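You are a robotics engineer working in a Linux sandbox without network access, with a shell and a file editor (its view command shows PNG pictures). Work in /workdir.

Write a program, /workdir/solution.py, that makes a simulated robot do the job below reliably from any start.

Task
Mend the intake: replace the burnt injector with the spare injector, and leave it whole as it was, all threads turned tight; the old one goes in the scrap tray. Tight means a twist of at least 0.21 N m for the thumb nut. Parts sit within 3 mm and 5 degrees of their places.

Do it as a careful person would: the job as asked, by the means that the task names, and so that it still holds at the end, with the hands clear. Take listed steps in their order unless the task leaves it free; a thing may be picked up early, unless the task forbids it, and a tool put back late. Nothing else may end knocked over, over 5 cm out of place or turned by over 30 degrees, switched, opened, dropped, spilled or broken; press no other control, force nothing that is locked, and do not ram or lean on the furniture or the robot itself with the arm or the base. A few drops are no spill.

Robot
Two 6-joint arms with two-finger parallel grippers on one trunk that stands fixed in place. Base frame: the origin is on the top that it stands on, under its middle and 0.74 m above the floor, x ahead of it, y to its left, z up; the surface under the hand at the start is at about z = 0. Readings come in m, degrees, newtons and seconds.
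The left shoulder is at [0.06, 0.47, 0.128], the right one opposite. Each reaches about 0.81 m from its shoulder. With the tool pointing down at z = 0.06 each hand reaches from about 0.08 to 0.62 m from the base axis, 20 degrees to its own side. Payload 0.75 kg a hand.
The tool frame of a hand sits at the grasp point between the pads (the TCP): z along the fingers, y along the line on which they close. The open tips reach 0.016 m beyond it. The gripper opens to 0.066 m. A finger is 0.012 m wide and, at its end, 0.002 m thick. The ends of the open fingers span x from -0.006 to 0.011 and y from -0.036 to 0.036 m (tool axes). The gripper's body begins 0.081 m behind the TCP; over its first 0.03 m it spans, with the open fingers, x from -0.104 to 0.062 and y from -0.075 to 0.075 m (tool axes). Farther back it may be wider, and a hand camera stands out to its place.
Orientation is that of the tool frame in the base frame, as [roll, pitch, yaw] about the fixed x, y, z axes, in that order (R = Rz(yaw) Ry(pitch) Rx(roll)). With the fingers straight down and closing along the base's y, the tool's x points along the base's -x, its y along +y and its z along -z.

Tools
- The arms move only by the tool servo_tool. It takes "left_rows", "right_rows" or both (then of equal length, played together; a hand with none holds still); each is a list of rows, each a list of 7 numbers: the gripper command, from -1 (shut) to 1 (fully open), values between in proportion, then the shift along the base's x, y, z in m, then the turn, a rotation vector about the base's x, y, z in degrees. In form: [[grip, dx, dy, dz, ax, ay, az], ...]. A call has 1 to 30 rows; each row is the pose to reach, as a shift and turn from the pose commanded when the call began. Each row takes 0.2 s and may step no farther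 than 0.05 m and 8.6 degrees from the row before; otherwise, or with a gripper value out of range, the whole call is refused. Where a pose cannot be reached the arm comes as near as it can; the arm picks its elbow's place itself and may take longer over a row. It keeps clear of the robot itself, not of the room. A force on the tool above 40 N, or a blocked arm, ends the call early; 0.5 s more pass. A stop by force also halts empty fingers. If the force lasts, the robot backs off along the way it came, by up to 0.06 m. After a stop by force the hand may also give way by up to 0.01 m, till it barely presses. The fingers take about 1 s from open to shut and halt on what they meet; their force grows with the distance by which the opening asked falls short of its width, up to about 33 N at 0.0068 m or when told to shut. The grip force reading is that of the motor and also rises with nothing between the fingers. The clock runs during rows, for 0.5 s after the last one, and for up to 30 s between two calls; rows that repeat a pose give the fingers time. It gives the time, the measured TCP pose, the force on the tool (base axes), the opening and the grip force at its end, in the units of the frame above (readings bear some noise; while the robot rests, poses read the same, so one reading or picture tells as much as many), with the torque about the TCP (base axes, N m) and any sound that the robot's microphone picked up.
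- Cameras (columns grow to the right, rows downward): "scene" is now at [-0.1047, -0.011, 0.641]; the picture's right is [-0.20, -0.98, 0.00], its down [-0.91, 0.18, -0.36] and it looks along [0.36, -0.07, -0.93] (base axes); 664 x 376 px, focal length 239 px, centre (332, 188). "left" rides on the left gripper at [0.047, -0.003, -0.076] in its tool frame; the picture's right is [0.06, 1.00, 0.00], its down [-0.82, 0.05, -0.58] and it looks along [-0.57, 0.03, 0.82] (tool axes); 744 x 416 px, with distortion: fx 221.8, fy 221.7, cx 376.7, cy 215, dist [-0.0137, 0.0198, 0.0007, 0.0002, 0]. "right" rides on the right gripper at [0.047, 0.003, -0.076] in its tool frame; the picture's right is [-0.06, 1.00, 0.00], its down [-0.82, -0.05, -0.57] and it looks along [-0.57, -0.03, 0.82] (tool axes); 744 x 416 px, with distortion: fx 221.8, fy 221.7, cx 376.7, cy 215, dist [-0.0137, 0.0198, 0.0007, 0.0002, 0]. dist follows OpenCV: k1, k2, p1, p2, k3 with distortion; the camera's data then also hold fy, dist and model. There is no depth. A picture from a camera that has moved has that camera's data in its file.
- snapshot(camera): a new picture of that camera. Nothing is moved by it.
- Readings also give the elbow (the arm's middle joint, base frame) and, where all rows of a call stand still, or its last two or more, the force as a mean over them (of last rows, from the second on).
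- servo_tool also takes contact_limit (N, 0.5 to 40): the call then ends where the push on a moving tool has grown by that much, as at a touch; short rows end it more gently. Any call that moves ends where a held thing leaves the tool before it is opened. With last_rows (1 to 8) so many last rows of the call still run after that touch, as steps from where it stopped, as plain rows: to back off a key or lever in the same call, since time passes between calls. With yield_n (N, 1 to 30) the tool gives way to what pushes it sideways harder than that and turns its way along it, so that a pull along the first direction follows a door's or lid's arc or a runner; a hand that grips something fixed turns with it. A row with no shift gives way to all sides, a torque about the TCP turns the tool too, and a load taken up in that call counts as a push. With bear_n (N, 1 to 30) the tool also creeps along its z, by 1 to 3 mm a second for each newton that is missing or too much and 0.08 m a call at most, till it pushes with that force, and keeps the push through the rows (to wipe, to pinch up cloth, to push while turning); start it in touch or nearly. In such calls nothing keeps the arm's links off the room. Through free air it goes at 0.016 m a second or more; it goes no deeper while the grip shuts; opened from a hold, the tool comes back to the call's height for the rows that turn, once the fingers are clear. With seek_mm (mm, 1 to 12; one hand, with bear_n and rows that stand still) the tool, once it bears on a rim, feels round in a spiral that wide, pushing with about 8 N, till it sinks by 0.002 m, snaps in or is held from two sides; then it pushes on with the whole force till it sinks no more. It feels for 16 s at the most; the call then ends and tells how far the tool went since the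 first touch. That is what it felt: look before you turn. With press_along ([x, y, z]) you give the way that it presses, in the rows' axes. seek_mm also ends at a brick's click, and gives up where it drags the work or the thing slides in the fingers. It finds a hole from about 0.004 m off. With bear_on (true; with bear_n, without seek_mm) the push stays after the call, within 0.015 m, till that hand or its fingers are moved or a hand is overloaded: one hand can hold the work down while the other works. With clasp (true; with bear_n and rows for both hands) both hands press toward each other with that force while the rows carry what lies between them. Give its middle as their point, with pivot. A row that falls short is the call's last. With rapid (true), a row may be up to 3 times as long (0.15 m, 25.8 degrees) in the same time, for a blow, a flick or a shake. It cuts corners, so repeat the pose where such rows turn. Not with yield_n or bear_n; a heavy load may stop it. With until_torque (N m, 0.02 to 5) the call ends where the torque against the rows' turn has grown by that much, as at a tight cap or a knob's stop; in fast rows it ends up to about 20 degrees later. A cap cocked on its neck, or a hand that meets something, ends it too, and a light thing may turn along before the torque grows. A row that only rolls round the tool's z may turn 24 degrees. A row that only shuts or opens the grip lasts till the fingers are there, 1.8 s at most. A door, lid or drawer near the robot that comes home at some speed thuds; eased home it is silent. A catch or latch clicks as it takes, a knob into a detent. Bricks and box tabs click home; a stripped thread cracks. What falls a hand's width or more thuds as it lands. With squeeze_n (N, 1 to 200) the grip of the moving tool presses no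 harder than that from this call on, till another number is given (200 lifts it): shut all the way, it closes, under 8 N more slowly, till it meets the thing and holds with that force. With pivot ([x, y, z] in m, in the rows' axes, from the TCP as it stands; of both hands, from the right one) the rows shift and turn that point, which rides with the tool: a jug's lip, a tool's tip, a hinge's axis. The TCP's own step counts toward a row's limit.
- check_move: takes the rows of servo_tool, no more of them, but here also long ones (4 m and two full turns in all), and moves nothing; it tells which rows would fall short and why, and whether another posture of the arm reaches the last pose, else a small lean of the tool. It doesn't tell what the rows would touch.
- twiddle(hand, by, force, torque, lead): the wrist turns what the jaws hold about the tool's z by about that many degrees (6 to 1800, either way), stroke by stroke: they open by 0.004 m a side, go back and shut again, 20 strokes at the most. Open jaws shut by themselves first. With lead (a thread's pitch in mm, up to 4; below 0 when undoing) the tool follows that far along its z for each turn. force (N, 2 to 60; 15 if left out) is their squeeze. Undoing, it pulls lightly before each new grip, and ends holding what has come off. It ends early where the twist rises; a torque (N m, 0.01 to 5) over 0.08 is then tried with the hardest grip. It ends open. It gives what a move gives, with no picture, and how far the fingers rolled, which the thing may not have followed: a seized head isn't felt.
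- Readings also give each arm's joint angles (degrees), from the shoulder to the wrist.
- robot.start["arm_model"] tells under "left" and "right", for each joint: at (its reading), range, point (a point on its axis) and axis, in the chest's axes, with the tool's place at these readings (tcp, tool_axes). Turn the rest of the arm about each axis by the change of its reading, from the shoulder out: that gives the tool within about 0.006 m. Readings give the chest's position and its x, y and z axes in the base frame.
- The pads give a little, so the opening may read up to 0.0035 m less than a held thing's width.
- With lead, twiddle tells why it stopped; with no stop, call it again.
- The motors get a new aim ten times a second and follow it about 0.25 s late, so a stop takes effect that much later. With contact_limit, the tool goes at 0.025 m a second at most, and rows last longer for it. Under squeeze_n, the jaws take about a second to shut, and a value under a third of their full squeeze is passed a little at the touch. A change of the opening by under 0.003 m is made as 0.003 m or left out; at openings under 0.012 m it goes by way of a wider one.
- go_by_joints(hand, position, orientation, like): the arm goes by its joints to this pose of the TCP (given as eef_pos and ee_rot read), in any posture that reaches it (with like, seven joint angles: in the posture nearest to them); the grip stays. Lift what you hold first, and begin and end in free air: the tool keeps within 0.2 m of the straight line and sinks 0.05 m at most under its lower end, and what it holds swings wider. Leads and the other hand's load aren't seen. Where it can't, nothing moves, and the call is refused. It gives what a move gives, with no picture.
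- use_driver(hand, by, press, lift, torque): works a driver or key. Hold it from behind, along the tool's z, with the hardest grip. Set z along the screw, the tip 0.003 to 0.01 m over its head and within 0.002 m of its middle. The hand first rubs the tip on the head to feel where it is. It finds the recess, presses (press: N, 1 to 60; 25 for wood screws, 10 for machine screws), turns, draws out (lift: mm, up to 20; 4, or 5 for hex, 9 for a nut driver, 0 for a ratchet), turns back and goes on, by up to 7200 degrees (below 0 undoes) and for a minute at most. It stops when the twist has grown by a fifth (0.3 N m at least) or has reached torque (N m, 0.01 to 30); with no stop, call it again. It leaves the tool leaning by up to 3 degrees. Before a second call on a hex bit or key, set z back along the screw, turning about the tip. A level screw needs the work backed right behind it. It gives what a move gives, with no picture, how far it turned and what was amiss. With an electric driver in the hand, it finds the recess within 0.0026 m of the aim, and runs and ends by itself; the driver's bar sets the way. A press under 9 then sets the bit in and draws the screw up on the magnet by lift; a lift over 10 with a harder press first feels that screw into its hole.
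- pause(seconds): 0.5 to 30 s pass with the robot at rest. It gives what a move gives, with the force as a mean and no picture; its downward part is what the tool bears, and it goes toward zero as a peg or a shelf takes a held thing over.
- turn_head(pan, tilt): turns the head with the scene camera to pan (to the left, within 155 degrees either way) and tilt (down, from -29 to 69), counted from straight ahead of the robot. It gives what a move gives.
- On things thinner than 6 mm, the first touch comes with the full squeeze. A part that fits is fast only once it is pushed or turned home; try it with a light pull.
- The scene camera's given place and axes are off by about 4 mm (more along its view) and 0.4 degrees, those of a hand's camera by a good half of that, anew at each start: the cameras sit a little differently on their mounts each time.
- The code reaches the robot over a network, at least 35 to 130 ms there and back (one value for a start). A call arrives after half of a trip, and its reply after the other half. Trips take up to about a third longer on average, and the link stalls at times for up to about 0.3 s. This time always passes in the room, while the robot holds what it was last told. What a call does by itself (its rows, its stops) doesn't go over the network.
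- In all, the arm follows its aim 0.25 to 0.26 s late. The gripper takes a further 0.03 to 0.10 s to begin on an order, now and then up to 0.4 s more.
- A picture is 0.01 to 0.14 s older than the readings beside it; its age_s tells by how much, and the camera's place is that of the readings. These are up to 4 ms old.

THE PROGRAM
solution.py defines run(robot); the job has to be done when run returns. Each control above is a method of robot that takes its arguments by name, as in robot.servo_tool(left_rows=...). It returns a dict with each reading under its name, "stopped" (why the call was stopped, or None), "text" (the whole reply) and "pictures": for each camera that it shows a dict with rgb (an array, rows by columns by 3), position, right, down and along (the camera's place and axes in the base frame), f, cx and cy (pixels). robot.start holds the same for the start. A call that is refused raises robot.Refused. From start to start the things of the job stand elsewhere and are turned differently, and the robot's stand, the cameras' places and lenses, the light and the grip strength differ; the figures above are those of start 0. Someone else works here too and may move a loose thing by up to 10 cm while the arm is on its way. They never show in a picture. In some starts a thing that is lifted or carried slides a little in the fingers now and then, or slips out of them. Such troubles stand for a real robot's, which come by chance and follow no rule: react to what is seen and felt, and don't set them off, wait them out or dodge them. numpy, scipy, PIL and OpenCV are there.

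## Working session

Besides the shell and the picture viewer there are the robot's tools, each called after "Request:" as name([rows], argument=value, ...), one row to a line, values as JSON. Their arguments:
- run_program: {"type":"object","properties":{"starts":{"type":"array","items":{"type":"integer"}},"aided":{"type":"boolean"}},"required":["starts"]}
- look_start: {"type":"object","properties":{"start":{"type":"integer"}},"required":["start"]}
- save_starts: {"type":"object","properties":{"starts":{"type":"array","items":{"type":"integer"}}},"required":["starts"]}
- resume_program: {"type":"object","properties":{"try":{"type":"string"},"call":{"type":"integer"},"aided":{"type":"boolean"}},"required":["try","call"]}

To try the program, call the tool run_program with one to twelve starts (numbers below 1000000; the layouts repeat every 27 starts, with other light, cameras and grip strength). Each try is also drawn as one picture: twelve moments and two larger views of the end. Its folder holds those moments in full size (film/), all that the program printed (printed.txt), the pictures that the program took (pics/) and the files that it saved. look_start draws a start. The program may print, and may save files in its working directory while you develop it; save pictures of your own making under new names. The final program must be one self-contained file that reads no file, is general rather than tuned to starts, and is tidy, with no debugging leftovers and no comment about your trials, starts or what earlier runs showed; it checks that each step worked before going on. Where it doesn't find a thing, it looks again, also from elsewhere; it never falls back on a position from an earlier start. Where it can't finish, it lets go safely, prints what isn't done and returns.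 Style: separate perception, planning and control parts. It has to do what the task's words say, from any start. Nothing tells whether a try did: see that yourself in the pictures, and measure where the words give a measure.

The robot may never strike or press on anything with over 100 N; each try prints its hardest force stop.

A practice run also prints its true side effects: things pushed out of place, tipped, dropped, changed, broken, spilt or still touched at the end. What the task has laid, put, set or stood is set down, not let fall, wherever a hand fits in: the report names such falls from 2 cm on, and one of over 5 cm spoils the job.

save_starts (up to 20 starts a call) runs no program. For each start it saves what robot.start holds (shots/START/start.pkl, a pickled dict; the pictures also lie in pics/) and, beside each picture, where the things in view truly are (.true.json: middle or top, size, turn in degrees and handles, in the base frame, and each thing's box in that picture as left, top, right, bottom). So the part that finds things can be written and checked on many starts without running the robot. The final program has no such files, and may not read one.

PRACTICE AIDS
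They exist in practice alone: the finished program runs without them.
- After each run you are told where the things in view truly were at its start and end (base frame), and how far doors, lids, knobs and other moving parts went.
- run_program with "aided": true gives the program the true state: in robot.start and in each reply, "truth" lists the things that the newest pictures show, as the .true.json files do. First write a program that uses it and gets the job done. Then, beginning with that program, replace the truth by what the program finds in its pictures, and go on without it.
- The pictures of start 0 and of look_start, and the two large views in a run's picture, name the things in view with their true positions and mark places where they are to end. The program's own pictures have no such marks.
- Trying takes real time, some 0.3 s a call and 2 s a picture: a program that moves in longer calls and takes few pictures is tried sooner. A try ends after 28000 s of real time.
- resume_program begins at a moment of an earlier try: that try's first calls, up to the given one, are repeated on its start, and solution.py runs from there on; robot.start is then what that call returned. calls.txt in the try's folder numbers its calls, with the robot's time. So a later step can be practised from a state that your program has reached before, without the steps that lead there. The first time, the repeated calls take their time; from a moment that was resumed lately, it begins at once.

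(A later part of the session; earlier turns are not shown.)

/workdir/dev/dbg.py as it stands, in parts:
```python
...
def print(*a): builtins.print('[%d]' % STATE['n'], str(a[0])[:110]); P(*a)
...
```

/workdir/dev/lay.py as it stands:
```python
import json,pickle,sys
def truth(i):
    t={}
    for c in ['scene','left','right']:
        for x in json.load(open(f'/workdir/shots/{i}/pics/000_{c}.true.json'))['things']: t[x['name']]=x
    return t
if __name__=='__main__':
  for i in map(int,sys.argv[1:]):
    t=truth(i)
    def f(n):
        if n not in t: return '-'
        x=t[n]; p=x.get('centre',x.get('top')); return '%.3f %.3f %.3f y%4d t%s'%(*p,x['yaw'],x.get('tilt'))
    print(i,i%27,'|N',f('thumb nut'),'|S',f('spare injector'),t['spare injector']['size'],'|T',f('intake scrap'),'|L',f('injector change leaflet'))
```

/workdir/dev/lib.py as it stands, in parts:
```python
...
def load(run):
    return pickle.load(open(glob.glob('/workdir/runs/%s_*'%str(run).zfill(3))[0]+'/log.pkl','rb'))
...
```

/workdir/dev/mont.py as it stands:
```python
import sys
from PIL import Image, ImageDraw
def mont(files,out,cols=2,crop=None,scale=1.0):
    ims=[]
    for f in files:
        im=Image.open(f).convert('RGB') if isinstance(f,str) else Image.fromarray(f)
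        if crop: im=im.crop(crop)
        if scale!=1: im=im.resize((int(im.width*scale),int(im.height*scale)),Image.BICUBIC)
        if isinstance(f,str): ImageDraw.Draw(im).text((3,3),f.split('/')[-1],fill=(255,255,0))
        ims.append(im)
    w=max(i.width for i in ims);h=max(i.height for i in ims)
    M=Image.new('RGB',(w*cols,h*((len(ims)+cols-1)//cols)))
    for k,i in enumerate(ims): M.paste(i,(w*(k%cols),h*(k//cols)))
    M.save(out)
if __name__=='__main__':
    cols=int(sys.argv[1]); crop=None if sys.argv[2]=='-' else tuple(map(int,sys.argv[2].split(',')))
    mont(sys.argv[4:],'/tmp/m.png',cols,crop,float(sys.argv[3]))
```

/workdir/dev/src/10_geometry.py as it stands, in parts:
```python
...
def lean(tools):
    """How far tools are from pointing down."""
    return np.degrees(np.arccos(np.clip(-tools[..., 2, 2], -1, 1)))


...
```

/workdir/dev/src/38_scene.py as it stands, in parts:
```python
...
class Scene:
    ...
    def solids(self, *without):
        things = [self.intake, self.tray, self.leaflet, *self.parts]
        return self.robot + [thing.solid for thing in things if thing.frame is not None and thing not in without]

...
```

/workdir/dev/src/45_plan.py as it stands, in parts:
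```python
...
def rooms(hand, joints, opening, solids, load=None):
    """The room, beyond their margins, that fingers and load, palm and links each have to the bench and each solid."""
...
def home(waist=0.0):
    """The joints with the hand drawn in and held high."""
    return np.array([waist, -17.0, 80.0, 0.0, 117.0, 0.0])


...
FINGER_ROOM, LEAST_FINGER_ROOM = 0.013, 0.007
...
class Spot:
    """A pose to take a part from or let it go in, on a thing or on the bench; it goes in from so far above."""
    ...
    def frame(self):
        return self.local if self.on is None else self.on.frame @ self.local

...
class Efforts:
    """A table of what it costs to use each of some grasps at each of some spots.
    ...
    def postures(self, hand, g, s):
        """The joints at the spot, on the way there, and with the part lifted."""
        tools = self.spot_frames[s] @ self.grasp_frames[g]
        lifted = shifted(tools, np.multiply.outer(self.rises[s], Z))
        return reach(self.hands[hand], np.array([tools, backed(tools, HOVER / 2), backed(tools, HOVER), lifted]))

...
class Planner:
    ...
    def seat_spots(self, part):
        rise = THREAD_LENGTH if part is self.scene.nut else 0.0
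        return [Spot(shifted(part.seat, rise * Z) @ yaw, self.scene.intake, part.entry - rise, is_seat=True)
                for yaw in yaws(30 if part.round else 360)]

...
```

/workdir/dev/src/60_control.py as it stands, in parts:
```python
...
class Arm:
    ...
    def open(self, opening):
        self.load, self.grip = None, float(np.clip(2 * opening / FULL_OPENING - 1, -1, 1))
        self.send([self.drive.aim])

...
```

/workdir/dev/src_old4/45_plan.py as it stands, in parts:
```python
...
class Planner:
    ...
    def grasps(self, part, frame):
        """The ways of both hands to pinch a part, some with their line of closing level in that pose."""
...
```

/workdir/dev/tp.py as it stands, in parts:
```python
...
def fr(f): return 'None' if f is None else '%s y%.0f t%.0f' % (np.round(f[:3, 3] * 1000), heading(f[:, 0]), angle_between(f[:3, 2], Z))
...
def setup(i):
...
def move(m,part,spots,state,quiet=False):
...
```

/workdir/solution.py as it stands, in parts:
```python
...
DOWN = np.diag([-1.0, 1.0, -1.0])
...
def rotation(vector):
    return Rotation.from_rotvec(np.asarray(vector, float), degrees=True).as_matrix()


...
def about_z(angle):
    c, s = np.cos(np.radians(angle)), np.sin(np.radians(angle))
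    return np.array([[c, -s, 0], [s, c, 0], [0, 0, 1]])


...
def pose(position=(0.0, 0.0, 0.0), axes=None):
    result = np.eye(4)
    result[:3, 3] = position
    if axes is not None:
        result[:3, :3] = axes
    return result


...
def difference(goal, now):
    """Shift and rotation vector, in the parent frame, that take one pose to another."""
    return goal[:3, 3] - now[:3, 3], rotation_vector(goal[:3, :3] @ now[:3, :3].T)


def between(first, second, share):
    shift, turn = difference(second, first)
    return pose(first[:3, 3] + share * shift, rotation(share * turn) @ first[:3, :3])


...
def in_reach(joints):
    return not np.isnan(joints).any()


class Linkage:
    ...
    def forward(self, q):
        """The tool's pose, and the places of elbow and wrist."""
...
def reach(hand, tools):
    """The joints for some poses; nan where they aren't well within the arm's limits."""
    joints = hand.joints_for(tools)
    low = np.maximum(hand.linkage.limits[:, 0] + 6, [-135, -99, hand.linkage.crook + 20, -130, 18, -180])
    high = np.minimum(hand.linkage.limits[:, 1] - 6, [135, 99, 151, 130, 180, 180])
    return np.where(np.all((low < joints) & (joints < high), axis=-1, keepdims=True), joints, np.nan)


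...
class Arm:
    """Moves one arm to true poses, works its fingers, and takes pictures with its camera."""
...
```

```bash
cd /workdir; grep -v "settle\|look#" runs/030_start82/dbg.txt | sed -n '/DROP/,$p' | cut -c1-220 | head -70
```

```text
[135  230] DROP burnt injector carry 1 near row 2/16
[138  240] Setback while trying to put the burnt injector in the tray: the part slipped out of the fingers.
[139  240]   track burnt injector 0.69 [ 250.1 -101.4    8.3] y100.1 t90.0 0.71/161 TRUE [291. -98.   9.] y98.0 t90
[139  240]   find#25 burnt injector 0.63 x1 [ 250.1 -101.4    8.3] y100.1 t90.0  TRUE [291. -98.   9.] y98.0 t90
[139  240] TRANSFER burnt injector ('right', 'lean 7', 'yaw -170', 0.0116, 0.013, 3.0) 0.5s
[143  252]   track burnt injector 0.56 [ 247.5 -100.1    7.7] y98.5 t90.0 0.57/158 0.58/154 TRUE [291. -98.   9.] y98.0 t90
[147  256]   track burnt injector 0.53 [247.3 -99.9   7.5] y98.6 t90.0 0.53/155 0.53/149 TRUE [291. -98.   9.] y98.0 t90
[149  258]   track burnt injector 0.56 [247.1 -99.5   8. ] y98.6 t90.0 0.56/151 0.56/151 TRUE [291. -98.   9.] y98.0 t90
[151  261]   shut False 14.5 32.9 [304.7 -92.4  18.1]
[153  264] Setback while trying to put the burnt injector in the tray: the fingers missed the burnt injector.
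[154  264]   track burnt injector 0.54 [248.  -99.1   8.4] y97.8 t90.0 0.55/155 0.59/149 TRUE [290. -99.   9.] y98.0 t90
[154  264]   find#29 burnt injector 0.52 x1 [248.  -99.1   8.4] y97.8 t90.0  TRUE [290. -99.   9.] y98.0 t90
[157  272]   track burnt injector 0.61 [ 248.5 -100.6    8.4] y98.3 t90.0 0.62/170 TRUE [290. -99.   9.] y98.0 t90
[157  272]   find#30 burnt injector 0.58 x1 [ 248.5 -100.6    8.4] y98.3 t90.0  TRUE [290. -99.   9.] y98.0 t90
[159  280]   find#31 burnt injector 0.0 x1 [ 248.5 -100.6    8.4] y98.3 t90.0  TRUE [290. -99.   9.] y98.0 t90
[161  288]   find#32 burnt injector 0.0 x1 [ 248.5 -100.6    8.4] y98.3 t90.0  TRUE [290. -99.   9.] y98.0 t90
[161  288]   find#32 burnt injector 0.56 x3 [ 250.8 -100.3    9.3] y98.7 t90.0  TRUE [290. -99.   9.] y98.0 t90
[161  288] TRANSFER burnt injector ('right', 'lean 0', 'yaw -171', 0.0116, 0.013, 3.0) 0.6s
[165  319]   track burnt injector 0.56 [248.3 -99.8   8.2] y98.4 t90.0 0.57/159 0.59/156 TRUE [290. -99.   9.] y98.0 t90
[168  323]   track burnt injector 0.49 [247.8 -99.8   7.9] y98.3 t90.0 0.49/148 0.50/145 TRUE [290. -99.   9.] y98.0 t90
[170  325]   track burnt injector 0.49 [247.8 -99.4   8. ] y98.6 t90.0 0.49/148 0.52/148 TRUE [290. -99.   9.] y98.0 t90
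[174  329]   shut True 10.6 33.0 [305.9 -89.   21.8]
[175  332] SPOT [ 380.  -200.     9.8] y45.0 t90.0 lean 0 STOPOVER  0.6s
[177  335]   inhand True 0.67/81 0.72/85 [ 0.1 -0.5 -2.1] [-3.3 -3.5  0.3] [ 381.6 -199.7   32.6] y44.8 t93.3 TRUE [ 407. -227.   32.] y93.0 t95
[179  337]   inhand True 0.74/86 0.73/86 [-0.  -0.1 -0. ] [-0.  -0.1  0.1] [ 379.9 -199.6   15.4] y44.7 t90.4 TRUE [ 406. -227.   17.] y61.0 t92
[183  340]   press True from [-0.1  0.2  5.2] to [ 1.3  0.6 -2.6] F [ 0.5  0.4 13.1]
[187  344]   track burnt injector 0.68 [ 381.8 -199.6    6.5] y45.1 t90.0 0.68/156 TRUE [ 407. -226.    9.] y45.0 t90
[187  344] TRANSFER burnt injector ('right', 'lean 2', 'yaw 135', 0.0116, 0.013, 3.0) 0.6s
[190  347]   track burnt injector 0.71 [ 382.1 -200.1    6.1] y45.2 t90.0 0.71/162 TRUE [ 407. -226.    9.] y45.0 t90
[193  350]   track burnt injector 0.69 [ 382.  -199.9    5.8] y45.2 t90.0 0.69/150 TRUE [ 407. -226.    9.] y45.0 t90
[196  353]   track burnt injector 0.61 [ 381.7 -199.8    6.6] y45.2 t90.0 0.62/150 TRUE [ 407. -226.    9.] y45.0 t90
[198  355]   shut True 10.6 33.0 [ 422.5 -241.9   20.3]
[199  357] SPOT [ 380.  -200.     9.8] y45.0 t90.0 lean 0 STOPOVER  0.7s
[201  360]   inhand True 0.68/82 0.75/82 [-0.9  0.1 -0.5] [-1.  -2.2 -0. ] [ 380.3 -199.3   28.2] y45.0 t92.1 TRUE [ 405. -225.   29.] y85.0 t94
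[203  361]   inhand True 0.75/86 0.75/86 [-0.  -0.   0.1] [-0. -0.  0.] [ 380.3 -200.7   14.3] y44.8 t90.1 TRUE [ 405. -227.   17.] y62.0 t92
[207  365]   press True from [ 0.1 -0.8  4.5] to [ 0.6  1.3 -2.5] F [-2.6 -0.8  9.1]
[211  369]   track burnt injector 0.65 [ 380.5 -199.6    6.2] y45.4 t90.0 0.66/155 TRUE [ 406. -225.    9.] y45.0 t90
[211  369] TRANSFER burnt injector ('right', 'lean 2', 'yaw 135', 0.0116, 0.013, 3.0) 0.7s
[214  372]   track burnt injector 0.7 [ 380.6 -199.9    6.1] y45.3 t90.0 0.70/164 TRUE [ 406. -225.    9.] y45.0 t90
[217  375]   track burnt injector 0.67 [ 380.5 -199.5    5.9] y45.3 t90.0 0.67/151 TRUE [ 406. -225.    9.] y45.0 t90
[219  377]   track burnt injector 0.62 [ 380.7 -199.3    6.5] y45.4 t90.0 0.62/150 TRUE [ 406. -225.    9.] y45.0 t90
[221  379]   shut False 15.1 32.6 [ 421.2 -241.    17.3]
[223  382] Setback while trying to put the burnt injector in the tray: the fingers missed the burnt injector.
[224  382]   track burnt injector 0.72 [ 381.6 -201.5    8.2] y44.8 t90.0 0.74/147 TRUE [ 405. -226.    9.] y45.0 t90
[224  382]   find#48 burnt injector 0.67 x1 [ 381.6 -201.5    8.2] y44.8 t90.0  TRUE [ 405. -226.    9.] y45.0 t90
[224  382] TRANSFER burnt injector ('right', 'lean 9', 'yaw 135', 0.0156, 0.013, 3.0) 0.6s
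[227  389]   track burnt injector 0.69 [ 382.  -201.1    7. ] y45.0 t90.0 0.69/169 TRUE [ 405. -226.    9.] y45.0 t90
[229  391]   track burnt injector 0.64 [ 382.2 -200.9    6.8] y45.1 t90.0 0.64/181 TRUE [ 405. -226.    9.] y45.0 t90
[232  394]   track burnt injector 0.56 [ 382.  -200.5    6.6] y45.0 t90.0 0.56/183 0.57/191 TRUE [ 405. -226.    9.] y45.0 t90
[234  397]   shut True 14.5 32.6 [ 390.  -210.6   18.3]
[235  399] SPOT [ 380.  -200.     9.8] y45.0 t90.0 lean 0 STOPOVER  0.7s
[237  401]   inhand True 0.62/167 0.65/172 [-0.7 -0.1  1.1] [ 0.5  0.9 -0. ] [ 379.7 -200.4   26.7] y45.0 t88.9 TRUE [ 403. -225.   31.] y-135.0 t90
[239  403]   inhand True 0.63/168 0.63/170 [ 0.  -0.1  0.3] [0.5 0.5 0. ] [ 379.4 -200.6   13.5] y44.9 t89.2 TRUE [ 403. -225.   17.] y-143.0 t91
[244  408]   press True from [0.3 0.7 5.2] to [ 1.   0.1 -2.6] F [ 0.5 -0.3  9.6]
[248  411]   track burnt injector 0.64 [ 378.1 -204.     6.8] y45.3 t90.0 0.69/179 TRUE [ 402. -228.    9.] y45.0 t90
[248  411] TRANSFER burnt injector ('right', 'lean 0', 'yaw 135', 0.0156, 0.013, 3.0) 0.6s
[251  415]   track burnt injector 0.72 [ 378.3 -204.1    6.8] y45.3 t90.0 0.72/175 TRUE [ 402. -228.    9.] y45.0 t90
[253  417]   track burnt injector 0.64 [ 378.4 -204.     6.9] y45.3 t90.0 0.65/187 TRUE [ 402. -228.    9.] y45.0 t90
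[256  420]   track burnt injector 0.63 [ 378.7 -203.2    6.9] y45.0 t90.0 0.63/183 TRUE [ 402. -228.    9.] y45.0 t90
[257  422]   shut True 14.4 32.5 [ 386.2 -211.6   17.9]
[258  424] SPOT [ 380.  -200.     9.8] y45.0 t90.0 lean 1 STOPOVER  0.5s
[260  426]   inhand True 0.67/167 0.68/175 [ 0.2 -0.1 -0.5] [ 0.1  1.  -0.4] [ 378.6 -201.2   29. ] y45.8 t89.0 TRUE [ 402. -225.   32.] y47.0 t90
[262  428]   inhand True 0.64/166 0.64/167 [0. 0. 0.] [-0.1  0.2 -0.1] [ 379.6 -199.5   14.2] y45.3 t89.6 TRUE [ 403. -223.   16.] y52.0 t91
[266  432]   press True from [-0.4  0.6  4.5] to [ 0.9  0.9 -3.8] F [-1.   1.1 11. ]
[270  435]   track burnt injector 0.67 [ 380.5 -199.9    6.7] y44.6 t90.0 0.68/174 TRUE [ 404. -223.    9.] y45.0 t90
[270  435] TRANSFER burnt injector ('right', 'lean 0', 'yaw 135', 0.0156, 0.013, 3.0) 0.6s
[273  438]   track burnt injector 0.7 [ 381.  -200.     6.9] y44.5 t90.0 0.70/175 TRUE [ 404. -223.    9.] y45.0 t90
[275  441]   track burnt injector 0.65 [ 381.1 -200.1    6.9] y44.6 t90.0 0.66/180 TRUE [ 404. -223.    9.] y45.0 t90
[277  443]   track burnt injector 0.59 [ 380.6 -199.5    6.7] y44.5 t90.0 0.60/189 0.60/193 TRUE [ 404. -223.    9.] y45.0 t90
[278  444]   shut True 14.4 33.0 [ 388.9 -208.3   17.2]
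```

```bash
cd /workdir; grep -v "settle\|look#" runs/030_start73/dbg.txt | sed -n '/DROP/,$p' | cut -c1-320 | head -50; cat dev/tv.py; cat dev/lib.py
```

```text
[247  387] DROP thumb nut carry 2 near row 10/12
[250  397] Setback while trying to fit the thumb nut: the part slipped out of the fingers.
[251  397]   track thumb nut 0.51 [  6.1 -57.5   7.2] y63.8 t73.0 0.52/55 0.52/54 TRUE [ 18. -58.  12.] y28.0 t71
[251  397]   find#46 thumb nut 0.48 x1 [  6.1 -57.5   7.2] y63.8 t73.0  TRUE [ 18. -58.  12.] y28.0 t71
[255  412]   track thumb nut 0.6 [  6.  -62.5  11.3] y71.5 t73.0 0.53/96 0.61/98 TRUE [ 19. -58.  12.] y24.0 t73
[255  412]   find#47 thumb nut 0.5 x1 [  6.  -62.5  11.3] y71.5 t73.0  TRUE [ 19. -58.  12.] y24.0 t73
[257  419]   find#48 thumb nut 0.0 x1 [  6.  -62.5  11.3] y71.5 t73.0  TRUE [ 19. -58.  12.] y24.0 t73
[260  428]   track thumb nut 0.68 [  6.9 -58.8   7.2] y71.8 t73.0 0.69/94 TRUE [ 19. -58.  12.] y24.0 t73
[260  428]   find#49 thumb nut 0.68 x1 [  6.9 -58.8   7.2] y71.8 t73.0  TRUE [ 19. -58.  12.] y24.0 t73
[260  428] TRANSFER thumb nut ('right', 'lean 43', 'yaw -18', 0.028, 0.007, 0.0) 2.2s
[263  438]   track thumb nut 0.65 [  6.3 -57.6   7.6] y-107.9 t73.0 0.65/85 TRUE [ 19. -58.  12.] y24.0 t73
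[267  442]   track thumb nut 0.58 [  6.7 -57.    7.8] y-108.6 t73.0 0.59/89 0.59/91 TRUE [ 19. -58.  12.] y24.0 t73
[268  443]   TEXT ["right hand out of reach, approached as far as the arm can: row 3 (row 3: the arm would meet the robot's body; short by 0.008 m and 0.0 degrees)"]
[270  445]   TEXT ["right hand out of reach, approached as far as the arm can: row 1 (row 1: the arm would meet the robot's body; short by 0.013 m and 1.0 degrees)"]
[270  445] Setback while trying to fit the thumb nut: the arm fell short.
[271  445]   track thumb nut 0.68 [  6.5 -57.6   7.2] y72.0 t73.0 0.68/91 TRUE [ 19. -58.  12.] y24.0 t73
[271  445]   find#52 thumb nut 0.44 x1 [  6.5 -57.6   7.2] y72.0 t73.0  TRUE [ 19. -58.  12.] y24.0 t73
[274  450]   TEXT ["right hand out of reach, approached as far as the arm can: row 1 (row 1: the arm would meet the robot's body; short by 0.029 m and 1.0 degrees)"]
[274  450] Setback while trying to fit the thumb nut: the arm fell short.
[276  453]   TEXT ["right hand out of reach, approached as far as the arm can: row 1 (row 1: the arm would meet the robot's body; short by 0.029 m and 1.0 degrees)"]
[276  453] Setback while trying to fit the thumb nut: the arm fell short.
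[278  455]   TEXT ["right hand out of reach, approached as far as the arm can: row 1 (row 1: the arm would meet the robot's body; short by 0.025 m and 1.0 degrees)"]
[278  455] Setback while trying to fit the thumb nut: the arm fell short.
[281  460]   track thumb nut 0.45 [  7.  -57.9   7.5] y70.8 t73.0 0.45/95 0.49/97 TRUE [ 19. -58.  12.] y24.0 t73
[281  460]   find#53 thumb nut 0.44 x1 [  7.  -57.9   7.5] y70.8 t73.0  TRUE [ 19. -58.  12.] y24.0 t73
[283  467]   track thumb nut 0.57 [  5.7 -57.7   9.7] y72.0 t78.9 0.57/95 0.57/94 TRUE [ 19. -58.  12.] y24.0 t73
[283  467]   find#54 thumb nut 0.55 x1 [  5.7 -57.7   9.7] y72.0 t78.9  TRUE [ 19. -58.  12.] y24.0 t73
[286  478]   find#55 thumb nut 0.0 x1 [  5.7 -57.7   9.7] y72.0 t78.9  TRUE [ 19. -58.  12.] y24.0 t73
[286  478]   find#55 thumb nut 0.55 x3 [  6.7 -57.2   6.9] y-112.4 t73.0  TRUE [ 19. -58.  12.] y24.0 t73
[286  478] TRANSFER thumb nut ('right', 'lean 43', 'yaw 162', 0.028, 0.007, 0.0) 3.9s
[289  502]   track thumb nut 0.7 [  6.1 -58.4   7.8] y74.8 t73.0 0.71/65 TRUE [ 19. -58.  12.] y24.0 t73
[292  504]   track thumb nut 0.77 [  6.5 -58.8   8.5] y74.9 t73.0 0.78/46 TRUE [ 19. -58.  12.] y24.0 t73
[293  506]   TEXT ["right hand out of reach, approached as far as the arm can: row 3 (row 3: the arm would meet the robot's body; short by 0.01 m and 0.0 degrees)"]
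[295  508]   TEXT ["right hand out of reach, approached as far as the arm can: row 1 (row 1: the arm would meet the robot's body; short by 0.006 m and 1.0 degrees)"]
[295  508] Setback while trying to fit the thumb nut: the arm fell short.
[296  508]   track thumb nut 0.75 [  5.8 -60.6   8.5] y79.3 t73.0 0.75/50 TRUE [ 19. -58.  12.] y24.0 t73
[296  508]   find#58 thumb nut 0.66 x1 [  5.8 -60.6   8.5] y79.3 t73.0  TRUE [ 19. -58.  12.] y24.0 t73
[296  508] TRANSFER thumb nut ('left', 'lean 43', 'yaw -11', 0.028, 0.007, 0.0) 5.7s
[303  535]   track thumb nut 0.6 [  6.1 -58.1   8.3] y-106.8 t73.0 0.62/85 TRUE [ 19. -58.  12.] y24.0 t73
[307  539]   track thumb nut 0.65 [  6.5 -57.5   8.5] y-108.6 t73.0 0.65/87 TRUE [ 19. -58.  12.] y24.0 t73
[309  542]   TEXT ["left hand out of reach, approached as far as the arm can: row 4 (row 4: the arm would meet the robot's body; short by 0.008 m and 0.0 degrees)"]
[311  544] Setback while trying to fit the thumb nut: the arm fell short.
[312  544]   track thumb nut 0.61 [  6.8 -57.3   6.1] y71.1 t73.0 0.61/96 TRUE [ 19. -58.  12.] y24.0 t73
[312  544]   find#61 thumb nut 0.46 x1 [  6.8 -57.3   6.1] y71.1 t73.0  TRUE [ 19. -58.  12.] y24.0 t73
[318  563]   track thumb nut 0.56 [  6.4 -59.    7.5] y70.7 t73.0 0.56/93 0.63/97 TRUE [ 19. -58.  12.] y24.0 t73
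[318  563]   find#62 thumb nut 0.54 x1 [  6.4 -59.    7.5] y70.7 t73.0  TRUE [ 19. -58.  12.] y24.0 t73
[320  570]   find#63 thumb nut 0.0 x1 [  6.4 -59.    7.5] y70.7 t73.0  TRUE [ 19. -58.  12.] y24.0 t73
[323  579]   track thumb nut 0.66 [  7.  -58.2   7.3] y71.4 t73.0 0.67/91 TRUE [ 19. -58.  12.] y24.0 t73
[323  579]   find#64 thumb nut 0.66 x1 [  7.  -58.2   7.3] y71.4 t73.0  TRUE [ 19. -58.  12.] y24.0 t73
[323  579] TRANSFER thumb nut ('right', 'lean 43', 'yaw -19', 0.028, 0.007, 0.0) 2.4s
from lib import *
def tile(run,n,name,size=380,ov=True):
    L=pickle.load(open('/workdir/runs/%s/log.pkl'%run,'rb')); v,sc=restore(L[n]); part=getattr(sc,name)
    t=L[n]['truth'][part.name]; c=v.project(np.array(t['centre'])); d=norm(np.array(t['centre'])-v.eye); h=int(v.focal[0]*.05/d)
    x0,y0=int(max(0,c[0]-h)),int(max(0,c[1]-h)); crop=np.array([x0,y0,x0+2*h,y0+2*h]); S=size/(2*h)
    part.frame=L[min(n+1,len(L)-1)]['things'][part.name]
    if ov and part.frame is not None: im=overlay(v,[part.body],sc.solids(part)+v.own,crop,S)
    else: im=cv2.resize(v.rgb[crop[1]:crop[3],crop[0]:crop[2]],None,fx=S,fy=S,interpolation=cv2.INTER_CUBIC)
    out=np.zeros((size,size,3),np.uint8); im=im[:size,:size]; out[:im.shape[0],:im.shape[1]]=np.uint8(255*(im/255.)**.7); cv2.putText(out,'%s #%d'%(run[4:],n),(4,14),0,.5,(255,255,255),1); return out
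def sheet(tiles,cols=4):
    tiles=tiles+[0*tiles[0]]*(-len(tiles)%cols)
    cv2.imwrite('/tmp/g.png',np.vstack([np.hstack(tiles[k:k+cols]) for k in range(0,len(tiles),cols)])[...,::-1])
if __name__=='__main__':
    T=[]
    for a in sys.argv[1:]:
        run,name,ns=a.split(':'); T+=[tile(run,int(n.rstrip('r')),name,ov=not n.endswith('r')) for n in ns.split(',')]
    sheet(T)
import glob,pickle,sys,numpy as np,cv2
exec(''.join(open(f).read() for f in sorted(glob.glob('/workdir/dev/src/[1-6]*.py'))))
np.set_printoptions(suppress=True, linewidth=220, precision=2)
def load(run):
    return pickle.load(open(glob.glob('/workdir/runs/%s_*'%str(run).zfill(3))[0]+'/log.pkl','rb'))
def restore(l):
    v=View.__new__(View); v.rgb=l['rgb']; v.frame=l['frame']; v.focal=l['focal']; v.centre=l['centre']; v.lens=l['lens']
    v.size=np.array(v.rgb.shape[1::-1]); v._blurred={}; v.own=[]
    sc=Scene([np.array([.06,.47,.128]),np.array([.06,-.47,.128])])
    for t in [sc.intake,sc.tray,sc.leaflet,*sc.parts]: t.frame=l['things'][t.name]
    if 'head' not in l['tag']: v.own=finger_bodies(l['tool'],l['opening'])
    return v,sc
def overlay(v,bodies,others,crop,scale=6):
    im=cv2.resize(v.rgb[crop[1]:crop[3],crop[0]:crop[2]],None,fx=scale,fy=scale,interpolation=cv2.INTER_CUBIC)
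    e=v.edges(bodies,others); px=v.project(e.points); w,tr=v.offsets(e,px,2.0)
    for p,ww,t in zip(px,w,tr):
        q=((p-crop[:2]+0.5)*scale).astype(int); cv2.circle(im,tuple(map(int,q)),2,(0,255,0) if t*np.exp(-.5*(ww/.8)**2)>.5 else (255,0,255),-1)
    return im
from mont import mont
def planner_at(run,i):
    d='/workdir/runs/'+run; L=pickle.load(open(d+'/log.pkl','rb')); v,sc=restore(L[i])
    st=pickle.load(open('/workdir/shots/%d/start.pkl'%(int(run.split('start')[1])%27),'rb'))
    hands={h:HandEstimate(Linkage(st['arm_model'][h],np.array(st['chest position']))) for h in ('left','right')}
    v0,s0=restore(L[0]); sc.map_bench(v0); keep=[p.frame for p in sc.parts]
    for p in sc.parts[:3]: p.frame=sc.seat_of(p)
    sc.spare.frame=L[3]['things']['spare injector']; sc.map_free_places(v0)
    for p,f in zip(sc.parts,keep): p.frame=f
    return Planner(sc,hands),sc,L
def why(pl,g,frame,solids):
    hand=pl.hands[g.hand]; tool=frame@g.frame
    if lean(tool)>pl.MOST_LEAN: return 'lean'
    out=[]
    for place in (tool,backed(tool,HOVER),shifted(tool,.04*Z)):
        j=reach(hand,place)
        if j is None: return 'reach %s'%(hand.joints_for(place),)
        cs=[clearance(hand,j,g.width+FINGER_ROOM,[])]+[clearance(hand,j,g.width+FINGER_ROOM,[b]) for b in solids]
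        out.append('%d:%.1f'%(np.argmin(cs),min(cs)*1000))
    return out
```

```bash
cd /workdir; for s in 85 86; do grep -v "settle\|look#" runs/030_start$s/dbg.txt | sed -n '/DROP/,$p' | cut -c1-220 | head -16; done; cat dev/td.py; ls dev; ls runs/030_start86 runs/030_start86/film
```

```text
[145  250] DROP burnt injector carry 1 near row 3/16
[148  260] Setback while trying to put the burnt injector in the tray: the part slipped out of the fingers.
[149  260]   find#27 burnt injector 0.0 x1 None  TRUE [83. 18. 21.] y47.0 t90
[151  266]   find#28 burnt injector 0.57 x1 [63.3 37.5 21.9] y-131.8 t90.0  TRUE [83. 18. 21.] y47.0 t90
[154  272]   track burnt injector 0.53 [63.1 31.4 21. ] y-133.3 t90.0 0.53/161 0.53/163 TRUE [83. 18. 21.] y47.0 t90
[154  272]   find#29 burnt injector 0.51 x1 [63.1 31.4 21. ] y-133.3 t90.0  TRUE [83. 18. 21.] y47.0 t90
[157  286]   find#30 burnt injector 0.0 x1 [63.1 31.4 21. ] y-133.3 t90.0  TRUE [83. 18. 21.] y47.0 t90
[159  295]   find#31 burnt injector 0.0 x1 [63.1 31.4 21. ] y-133.3 t90.0  TRUE [83. 18. 21.] y47.0 t90
[159  295]   find#31 burnt injector 0.41 x3 [63.4 32.5 21.6] y-134.1 t90.0  TRUE [83. 18. 21.] y47.0 t90
[159  295] TRANSFER burnt injector None 0.8s
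[159  295] Setback while trying to put the burnt injector in the tray: no hand can take the burnt injector.
[161  322]   track burnt injector 0.46 [62.7 31.5 21.6] y-132.9 t90.0 0.46/154 0.50/168 TRUE [83. 18. 21.] y47.0 t90
[161  322]   find#32 burnt injector 0.45 x1 [62.7 31.5 21.6] y-132.9 t90.0  TRUE [83. 18. 21.] y47.0 t90
[164  335]   find#33 burnt injector 0.0 x1 [62.7 31.5 21.6] y-132.9 t90.0  TRUE [83. 18. 21.] y47.0 t90
[166  343]   find#34 burnt injector 0.0 x1 [62.7 31.5 21.6] y-132.9 t90.0  TRUE [83. 18. 21.] y47.0 t90
[166  343]   find#34 burnt injector 0.42 x3 [63.8 32.9 21.6] y-135.0 t90.0  TRUE [83. 18. 21.] y47.0 t90
[196  322] DROP spare injector carry 1 near row 7/9
[199  330]   TEXT ['heard: thud']
[199  330] Setback while trying to fit the spare injector: the part slipped out of the fingers.
[200  330]   track spare injector 0.59 [ 365.6 -320.    23. ] y172.7 t109.4 0.48/150 0.61/157 TRUE [ 372. -285.   23.] y-15.0 t110
[200  330]   find#41 spare injector 0.47 x1 [ 365.6 -320.    23. ] y172.7 t109.4  TRUE [ 372. -285.   23.] y-15.0 t110
[203  337]   track spare injector 0.45 [ 365.8 -317.3   24.3] y175.7 t109.6 0.33/161 0.49/179 TRUE [ 372. -285.   23.] y-15.0 t110
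[203  337]   find#42 spare injector 0.36 x1 [ 365.8 -317.3   24.3] y175.7 t109.6  TRUE [ 372. -285.   23.] y-15.0 t110
[205  344]   track spare injector 0.62 [ 364.4 -318.3   23.9] y171.2 t108.8 0.39/167 0.65/154 TRUE [ 372. -285.   23.] y-15.0 t110
[205  344]   find#43 spare injector 0.42 x1 [ 364.4 -318.3   23.9] y171.2 t108.8  TRUE [ 372. -285.   23.] y-15.0 t110
[208  354]   find#44 spare injector 0.0 x1 [ 364.4 -318.3   23.9] y171.2 t108.8  TRUE [ 372. -285.   23.] y-15.0 t110
[208  354]   find#44 spare injector 0.71 x3 [ 364.6 -316.5   27.3] y-141.0 t111.5  TRUE [ 372. -285.   23.] y-15.0 t110
[208  354] TRANSFER spare injector None 0.6s
[208  354] Setback while trying to fit the spare injector: no hand can take the spare injector.
[210  380]   find#45 spare injector 0.0 x1 [ 364.6 -316.5   27.3] y-141.0 t111.5  TRUE [ 372. -285.   23.] y-15.0 t110
[212  388]   track spare injector 0.55 [ 363.2 -317.5   24.2] y-8.0 t109.5 0.41/143 0.57/175 TRUE [ 372. -285.   23.] y-15.0 t110
[212  388]   find#46 spare injector 0.4 x1 [ 363.2 -317.5   24.2] y-8.0 t109.5  TRUE [ 372. -285.   23.] y-15.0 t110

from tp import *
name=sys.argv[1]; rng=np.random.default_rng(int(sys.argv[2]))
for n in range(int(sys.argv[3])):
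    i=int(rng.integers(27)); m=setup(i); sc,pl=m.scene,m.planner; part=getattr(sc,name)
    sc.nut.frame=sc.intake.frame@REST_HOLES[0]; sc.burnt.frame=sc.tray.frame@pose((0,0,.004))
    if name=='spare': sc.cap.frame=pl.parking_spots(sc.cap)[0].frame
    else: sc.spare.frame=sc.seat_of(sc.spare)
    sc.lose(part)
    while True:
        place=sc.intake.frame[:3,3]+np.r_[rng.normal(size=2)*.13,0]; k=int(rng.integers(len(part.rests)))
        f=upright(place+sc.ground(place)*Z,rng.uniform(0,360))@part.rests[k]; pts=apply(f,skin(part.shapes,.005))
        if sc.bench.depth(place)>0.02 and min(b.distance(pts).min() for b in sc.solids())>-.001 and sc.ground(place)<.013: break
    part.frame=f; print(i,'rest',k,fr(f),'room %.0f'%(1000*min(b.distance(pts[pts[:,2]>f[2,3]+.001] if (pts[:,2]>f[2,3]+.001).any() else pts).min() for b in sc.solids())))
    move(m,part,lambda:pl.seat_spots(part),{})
FP.pkl
P1.pkl
P2.pkl
a1.py
a2.py
an1.py
b.sh
ba0.py
c2.py
c3.py
calib.py
dbg.py
ds.py
e1.py
e10.py
e11.py
e12.py
e2.py
e3.py
e4.py
e5.py
e6.py
e7.py
e8.py
e9.py
ed.py
explib.py
fi.py
fi2.py
gv.py
gv2.py
lay.py
lib.py
mis.py
mont.py
pm.py
rep.py
s1.py
sheet.py
src
src_old1
src_old2
src_old3
src_old4
src_old5
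src_old6
t1.py
t2.py
t3.py
t4.py
t5.py
t6.py
t7.py
t8.py
td.py
tf.py
tfa.sh
ti.py
ti2.py
ti3.py
ti4.py
tl.py
tp.py
tv.py
z1.py
z2.py
z3.py
z4.py
runs/030_start86:
calls.txt
dbg.txt
film
film.png
log.pkl
pics
printed.txt
solution.py

runs/030_start86/film:
00_0s.png
01_21s.png
02_49s.png
03_76s.png
04_101s.png
05_140s.png
06_178s.png
07_255s.png
08_316s.png
09_421s.png
10_671s.png
11_722s.png
```

```bash
cd /workdir/dev; cat tp.py; python3 - <<'E'
from lib import *
T=[]
for run,ns in (('030_start86',(41,43)),('030_start85',(29,31))):
    L=pickle.load(open('/workdir/runs/%s/log.pkl'%run,'rb'))
    for n in ns: T.append(np.uint8(255*(L[n]['rgb']/255.)**.7))
cv2.imwrite('/tmp/g.png',np.vstack([np.hstack(T[:2]),np.hstack(T[2:])])[...,::-1])
E
```

```text
import sys,pickle,time,glob,os
for f in sorted(glob.glob('/workdir/dev/src/[1-6]*.py')): exec(open(f).read())
from lay import truth
np.set_printoptions(suppress=True,precision=2,linewidth=200)
def fr(f): return 'None' if f is None else '%s y%.0f t%.0f' % (np.round(f[:3, 3] * 1000), heading(f[:, 0]), angle_between(f[:3, 2], Z))
class R: pass
def setup(i):
    r=R(); r.start=pickle.load(open(f'/workdir/shots/{i}/start.pkl','rb')); t=truth(i); m=Mechanic(r); sc=m.scene; v=View(r.start['pictures']['scene'])
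    sc.map_bench(v)
    n=t['thumb nut']; sc.intake.frame=upright([*n['centre'][:2],0],n['yaw']+90)@pose((0,.036,0)); T=t['intake scrap']; L=t.get('injector change leaflet'); S=t['spare injector']
    sc.assume_assembled(); sc.tray.frame=upright([*T['top'][:2],0],T['yaw'])
    if L: sc.leaflet.frame=upright([*L['centre'][:2],0],L['yaw'])
    else: sc.find(v,sc.leaflet)
    if S['tilt']>45: sc.find(v,sc.spare)
    else: sc.spare.frame=upright([*S['centre'][:2],S['centre'][2]-.034],S['yaw']+90)@pose((.007,0,0))
    sc.map_free_places(v); return m
def move(m,part,spots,state,quiet=False):
    pl,sc=m.planner,m.scene; out=[]; pl.postures=lambda:{h:state['q'] if state.get('hand')==h else home() for h in pl.hands}
    for k in range(5):
        t0=time.time(); c=pl.take(part,spots()); t1=time.time()
        if c is None: out.append('    %s IMPOSSIBLE at %s %.1fs'%(part.name,fr(part.frame),t1-t0)); break
        g=c.grasp; part.frame=c.spot.frame
        hand=pl.hands[g.hand]; q0=state['q'] if state.get('hand')==g.hand else home()
        q1=hand.joints_for(backed(part.frame@g.frame,HOVER)); r1=route(hand,q0,q1,c.opening,sc.solids(),None)
        q2=hand.joints_for(shifted(part.frame@g.frame,(part.entry+LIFT)*Z)); l0=lean(part.frame@g.frame); y0=heading(-(part.frame@g.frame)[:,0])
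        state.update(hand=g.hand,q=q2); sc.lose(part); load=Body(part.shapes,inverse(g.frame)); goals=spots(); t2=time.time(); s=pl.leave(part,goals,g).spot; stop=s not in goals; t3=time.time()
        q3=hand.joints_for(shifted(s.frame@g.frame,(s.entry+LIFT)*Z)); r2=route(hand,q2,q3,g.width,sc.solids(),load)
        top=lambda r:'NOROUTE' if r is None else '%d/%.0f'%(len(r),1000*max(hand.tool(q)[2,3] for q in r))
        out.append('    %-15s %-5s w%.0f+%.0f lean %2.0f yaw %4.0f -> %s lean %2.0f %s%s routes %s %s %.1f+%.1f+%.1fs'%(part.name,g.hand,g.width*1000,(c.opening-g.width)*1000,l0,y0,fr(s.frame),lean(s.frame@g.frame),'STOP' if stop else '','' if s.tumbles_to is None else ' TUMBLE',top(r1),top(r2),t1-t0,t3-t2,t2-t1+time.time()-t3))
        part.frame=s.outcome.frame; state.update(hand=g.hand,q=hand.joints_for(backed(s.frame@g.frame,.04)))
        if not stop: break
    else: out.append('    ENDLESS')
    print('\n'.join(out),flush=True)
if __name__=='__main__':
  for i in map(int,sys.argv[1:]):
    m=setup(i); sc,pl=m.scene,m.planner; s=pl.strokes(); print(i,fr(sc.intake.frame),s,len(sc.free_places)); st={}; st.update(hand=s.hand,q=pl.hands[s.hand].joints_for(pl.nut_tool(s.hand,s.loose_end)))
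    move(m,sc.nut,lambda:pl.parking_spots(sc.nut),st); move(m,sc.cap,lambda:pl.parking_spots(sc.cap),st); move(m,sc.burnt,pl.tray_spots,st)
    for p in (sc.spare,sc.cap,sc.nut): move(m,p,lambda:pl.seat_spots(p),st)
```

View /tmp/g.png

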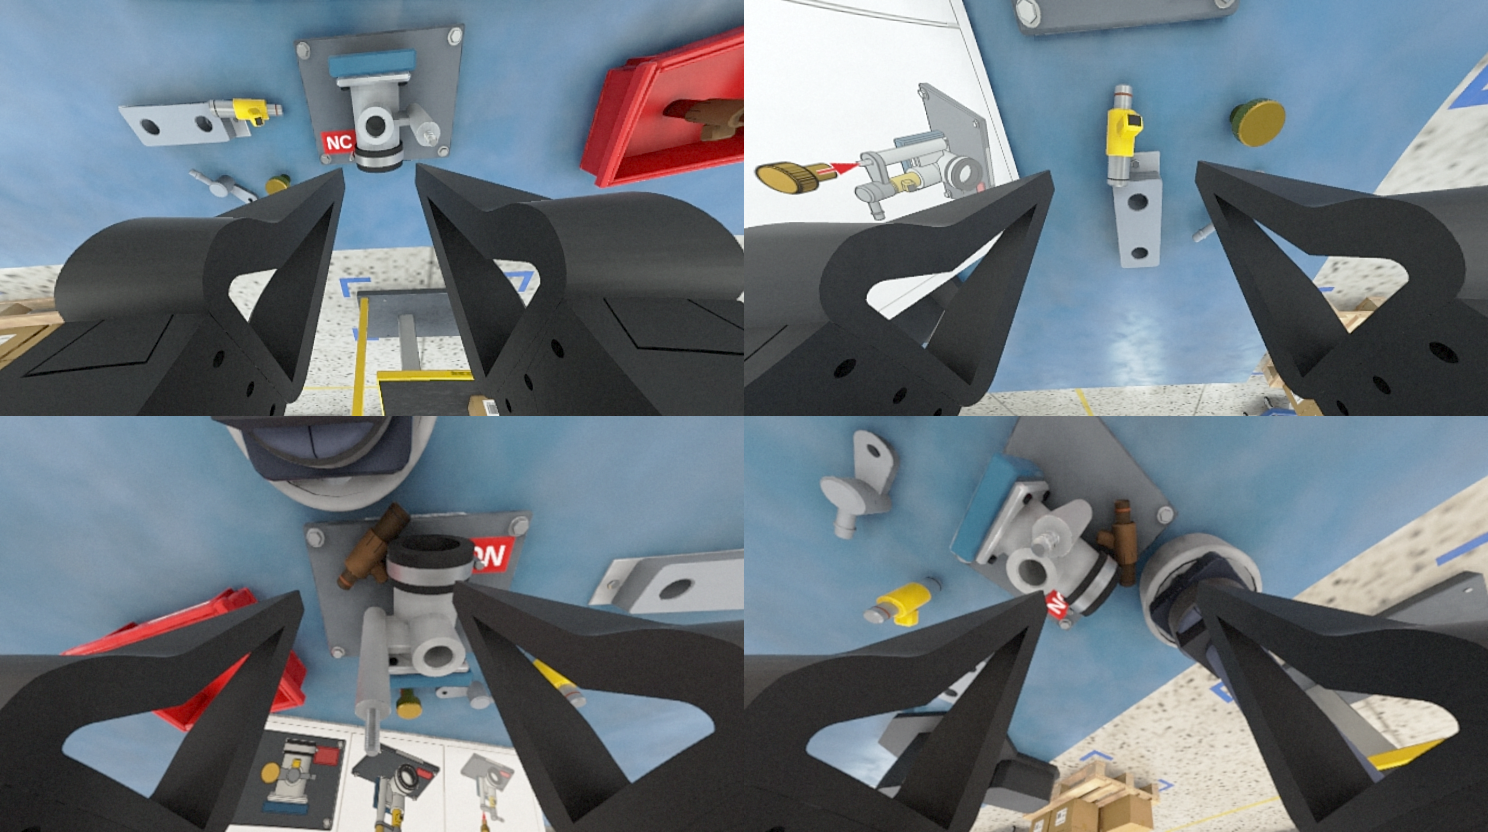

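```bash
cd /workdir/dev; cat > tw.py <<'E'
from tp import *
import collections
def at(run,n):
    L=pickle.load(open('/workdir/runs/%s/log.pkl'%run,'rb')); m=setup(int(run.split('start')[1])%27); sc=m.scene
    for t in [sc.intake,sc.tray,sc.leaflet,*sc.parts]: t.frame=L[n]['things'][t.name]
    m.planner.postures=lambda:{h:home() for h in m.planner.hands}
    return m,L
def why(m,part,top=12):
    pl,sc=m.planner,m.scene; solids=sc.solids(part); names=['bench','mast','footL','footR']+[t.name for t in [sc.intake,sc.tray,sc.leaflet,*sc.parts] if t.frame is not None and t is not part]
    gs=pl.grasps[part]; e=Efforts(pl,gs,[Spot(part.frame,entry=part.entry)],solids); out=[]
    print('postures ok',np.isfinite(e.costs).sum(),'of',len(gs))
    for g in np.flatnonzero(np.isfinite(e.costs[:,0])):
        R=np.array([rooms(pl.hands[gs[g].hand],j,gs[g].width+LEAST_FINGER_ROOM,solids) for j in e.postures(gs[g].hand,g,0)]); k=np.unravel_index(R.argmin(),R.shape)
        out.append((R.min()*1000,gs[g].hand,gs[g].width,round(lean(part.frame@gs[g].frame)),k[0],names[k[1]],['links','palm','fingers'][k[2]]))
    for o in sorted(out,reverse=True)[:top]: print('  %.1f'%o[0],*o[1:])
if __name__=='__main__':
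    m,L=at(sys.argv[1],int(sys.argv[2])); part=getattr(m.scene,sys.argv[3]); print(fr(part.frame)); why(m,part)
    move(m,part,m.planner.tray_spots if sys.argv[3]=='burnt' else lambda:m.planner.seat_spots(part),{})
E
python3 tw.py 030_start86 45 spare; python3 tw.py 030_start85 32 burnt;  python3 tw.py 030_start82 37 burnt
```

```text
[ 365. -316.   27.] y-141 t111
postures ok 77 of 952
  7.2 right 0.0156 12 0 intake fingers
  6.5 right 0.0156 24 0 intake fingers
  6.5 right 0.0156 12 0 intake fingers
  5.9 right 0.0156 13 0 intake fingers
  5.9 right 0.0156 13 0 intake fingers
  5.5 right 0.0156 25 0 intake fingers
  4.3 right 0.0156 28 0 intake fingers
  4.2 right 0.0156 39 0 intake fingers
  3.9 right 0.0156 19 0 intake fingers
  3.8 right 0.0156 39 0 intake fingers
  3.5 right 0.0156 41 2 leaflet links
  3.1 right 0.0156 19 0 intake fingers
    spare injector IMPOSSIBLE at [ 365. -316.   27.] y-141 t111 0.5s
[63. 32. 22.] y-134 t90
postures ok 60 of 952
  -5.8 right 0.0116 30 0 intake palm
  -7.2 right 0.0116 30 0 mast palm
  -7.2 left 0.0116 30 0 mast palm
  -9.3 right 0.0116 42 3 intake fingers
  -9.3 right 0.0116 30 3 intake fingers
  -10.7 right 0.0116 33 0 intake palm
  -10.8 right 0.0116 15 0 intake palm
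  -10.8 left 0.0116 15 0 intake palm
  -11.5 left 0.0116 0 0 intake palm
  -11.5 right 0.0116 0 0 intake palm
  -12.2 right 0.0116 42 0 intake palm
  -12.2 left 0.0116 42 0 intake palm
    burnt injector IMPOSSIBLE at [63. 32. 22.] y-134 t90 1.1s
NoneTraceback (most recent call last):
  File "/workdir/dev/tw.py", line 17, in <module>
    m,L=at(sys.argv[1],int(sys.argv[2])); part=getattr(m.scene,sys.argv[3]); print(fr(part.frame)); why(m,part)
                                                                                                    ~~~^^^^^^^^
  File "/workdir/dev/tw.py", line 10, in why
    gs=pl.grasps[part]; e=Efforts(pl,gs,[Spot(part.frame,entry=part.entry)],solids); out=[]
                          ~~~~~~~^^^^^^^^^^^^^^^^^^^^^^^^^^^^^^^^^^^^^^^^^^^^^^^^^^
  File "<string>", line 187, in __init__
    return _wrapfunc(a, 'reshape', shape, order=order)
    return _wrapit(obj, method, *args, **kwds)
    result = getattr(arr, method)(*args, **kwds)
ValueError: cannot reshape array of size 1 into shape (4,4)
```

```bash
cd /workdir; sed -n '265,281p' runs/030_start73/calls.txt | cut -c1-700; grep -l "out of reach" runs/*/dbg.txt; grep -h "out of reach" runs/*/dbg.txt | cut -c1-260 | grep -v "robot's body" | head
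```

```text
265 439.3 s servo_tool
266 440.1 s servo_tool
267 441.6 s servo_tool
268 441.7 s snapshot
269 443.4 s servo_tool
270 444.2 s servo_tool
271 445.0 s servo_tool
272 445.1 s snapshot
273 448.5 s servo_tool
274 449.3 s go_by_joints
275 450.5 s servo_tool
276 451.4 s go_by_joints
277 452.8 s servo_tool
278 453.7 s go_by_joints
279 454.8 s servo_tool
280 455.6 s go_by_joints
281 459.5 s servo_tool
runs/023_start23/dbg.txt
runs/030_start73/dbg.txt
```

```bash
cd /workdir/dev; cat > /tmp/probe.py <<'E'

import pickle,re
def run(robot):
    arm=Arm(robot,'right'); now=arm.read_pose; rng=np.random.default_rng(0); out=[]
    while len(out)<220:
        a=rng.uniform(-130,20); d=about_z(a)[:,0]; z=rng.choice([0.012,0.012,0.03,0.08,0.14])
        ld=about_z(a+90+rng.uniform(-70,70))[:,0]
        axes=rotation(rng.uniform(0,50)*ld)@about_z(rng.uniform(0,360))@DOWN
        far,near=pose(0.19*d+z*Z,axes),pose(0.03*d+z*Z,axes)
        js=reach(arm.estimate,np.array([far,between(far,near,.5),between(far,near,.8)]))
        if not in_reach(js): continue
        path=[arm.linkage.forward(q)[0] for q in np.linspace(arm.joints,js[0],8)[1:]]+[near]
        g=float(rng.choice([-1,0.2]))
        rows=[[g,*np.concatenate(difference(p,now)).tolist()] for p in path]
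        try: r=robot.check_move(right_rows=rows)
        except robot.Refused as e: r=dict(text='REFUSED '+str(e))
        out.append((far,near,g,r['text']))
        if len(out)<3: print(r.keys(),r['text'][:600])
    pickle.dump(out,open('probe.pkl','wb'))
E
cat src/[1-6]*.py /tmp/probe.py > ../solution.py
```

```text
(no output)
```

Request:
run_program(starts=[0], aided=true)

```text
start 0: the program ran to its end; ended at 27 s after 220 calls; force stops 0; side effects: none; picture: runs/031_start0/film.png
truly, at the start (base frame, m): spare injector middle [0.078, 0.173, 0.034], turned 44.0 degrees; fuel cap middle [0.12, 0.045, 0.133], turned -90.0 degrees; thumb nut middle [0.12, 0.014, 0.143], turned -90.0 degrees; burnt injector middle [0.113, 0.05, 0.1], turned -90.0 degrees; intake scrap top [0.122, -0.172, 0.004], turned -54.0 degrees; injector change leaflet middle [0.347, 0.034, 0.133], turned -90.0 degrees
truly, at the end (base frame, m): spare injector middle [0.078, 0.173, 0.034], turned 44.0 degrees; fuel cap middle [0.12, 0.045, 0.133], turned -90.0 degrees; thumb nut middle [0.12, 0.014, 0.143], turned -90.0 degrees; burnt injector middle [0.113, 0.05, 0.1], turned -90.0 degrees; intake scrap top [0.122, -0.172, 0.004], turned -54.0 degrees; injector change leaflet middle [0.347, 0.034, 0.133], turned -90.0 degrees
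dict_keys(['stopped', 'text', 'right hand would fall short', 'truth', 'pictures']) right hand would fall short: row 8 (row 8: the arm would meet the robot's body; short by 0.048 m and 0.0 degrees; no clear posture reaches the last pose from here)
dict_keys(['stopped', 'text', 'right hand would fall short', 'truth', 'pictures']) right hand would fall short: row 8 (row 8: the arm would meet the robot's body; short by 0.046 m and 0.0 degrees; no clear posture reaches the last pose from here)
```

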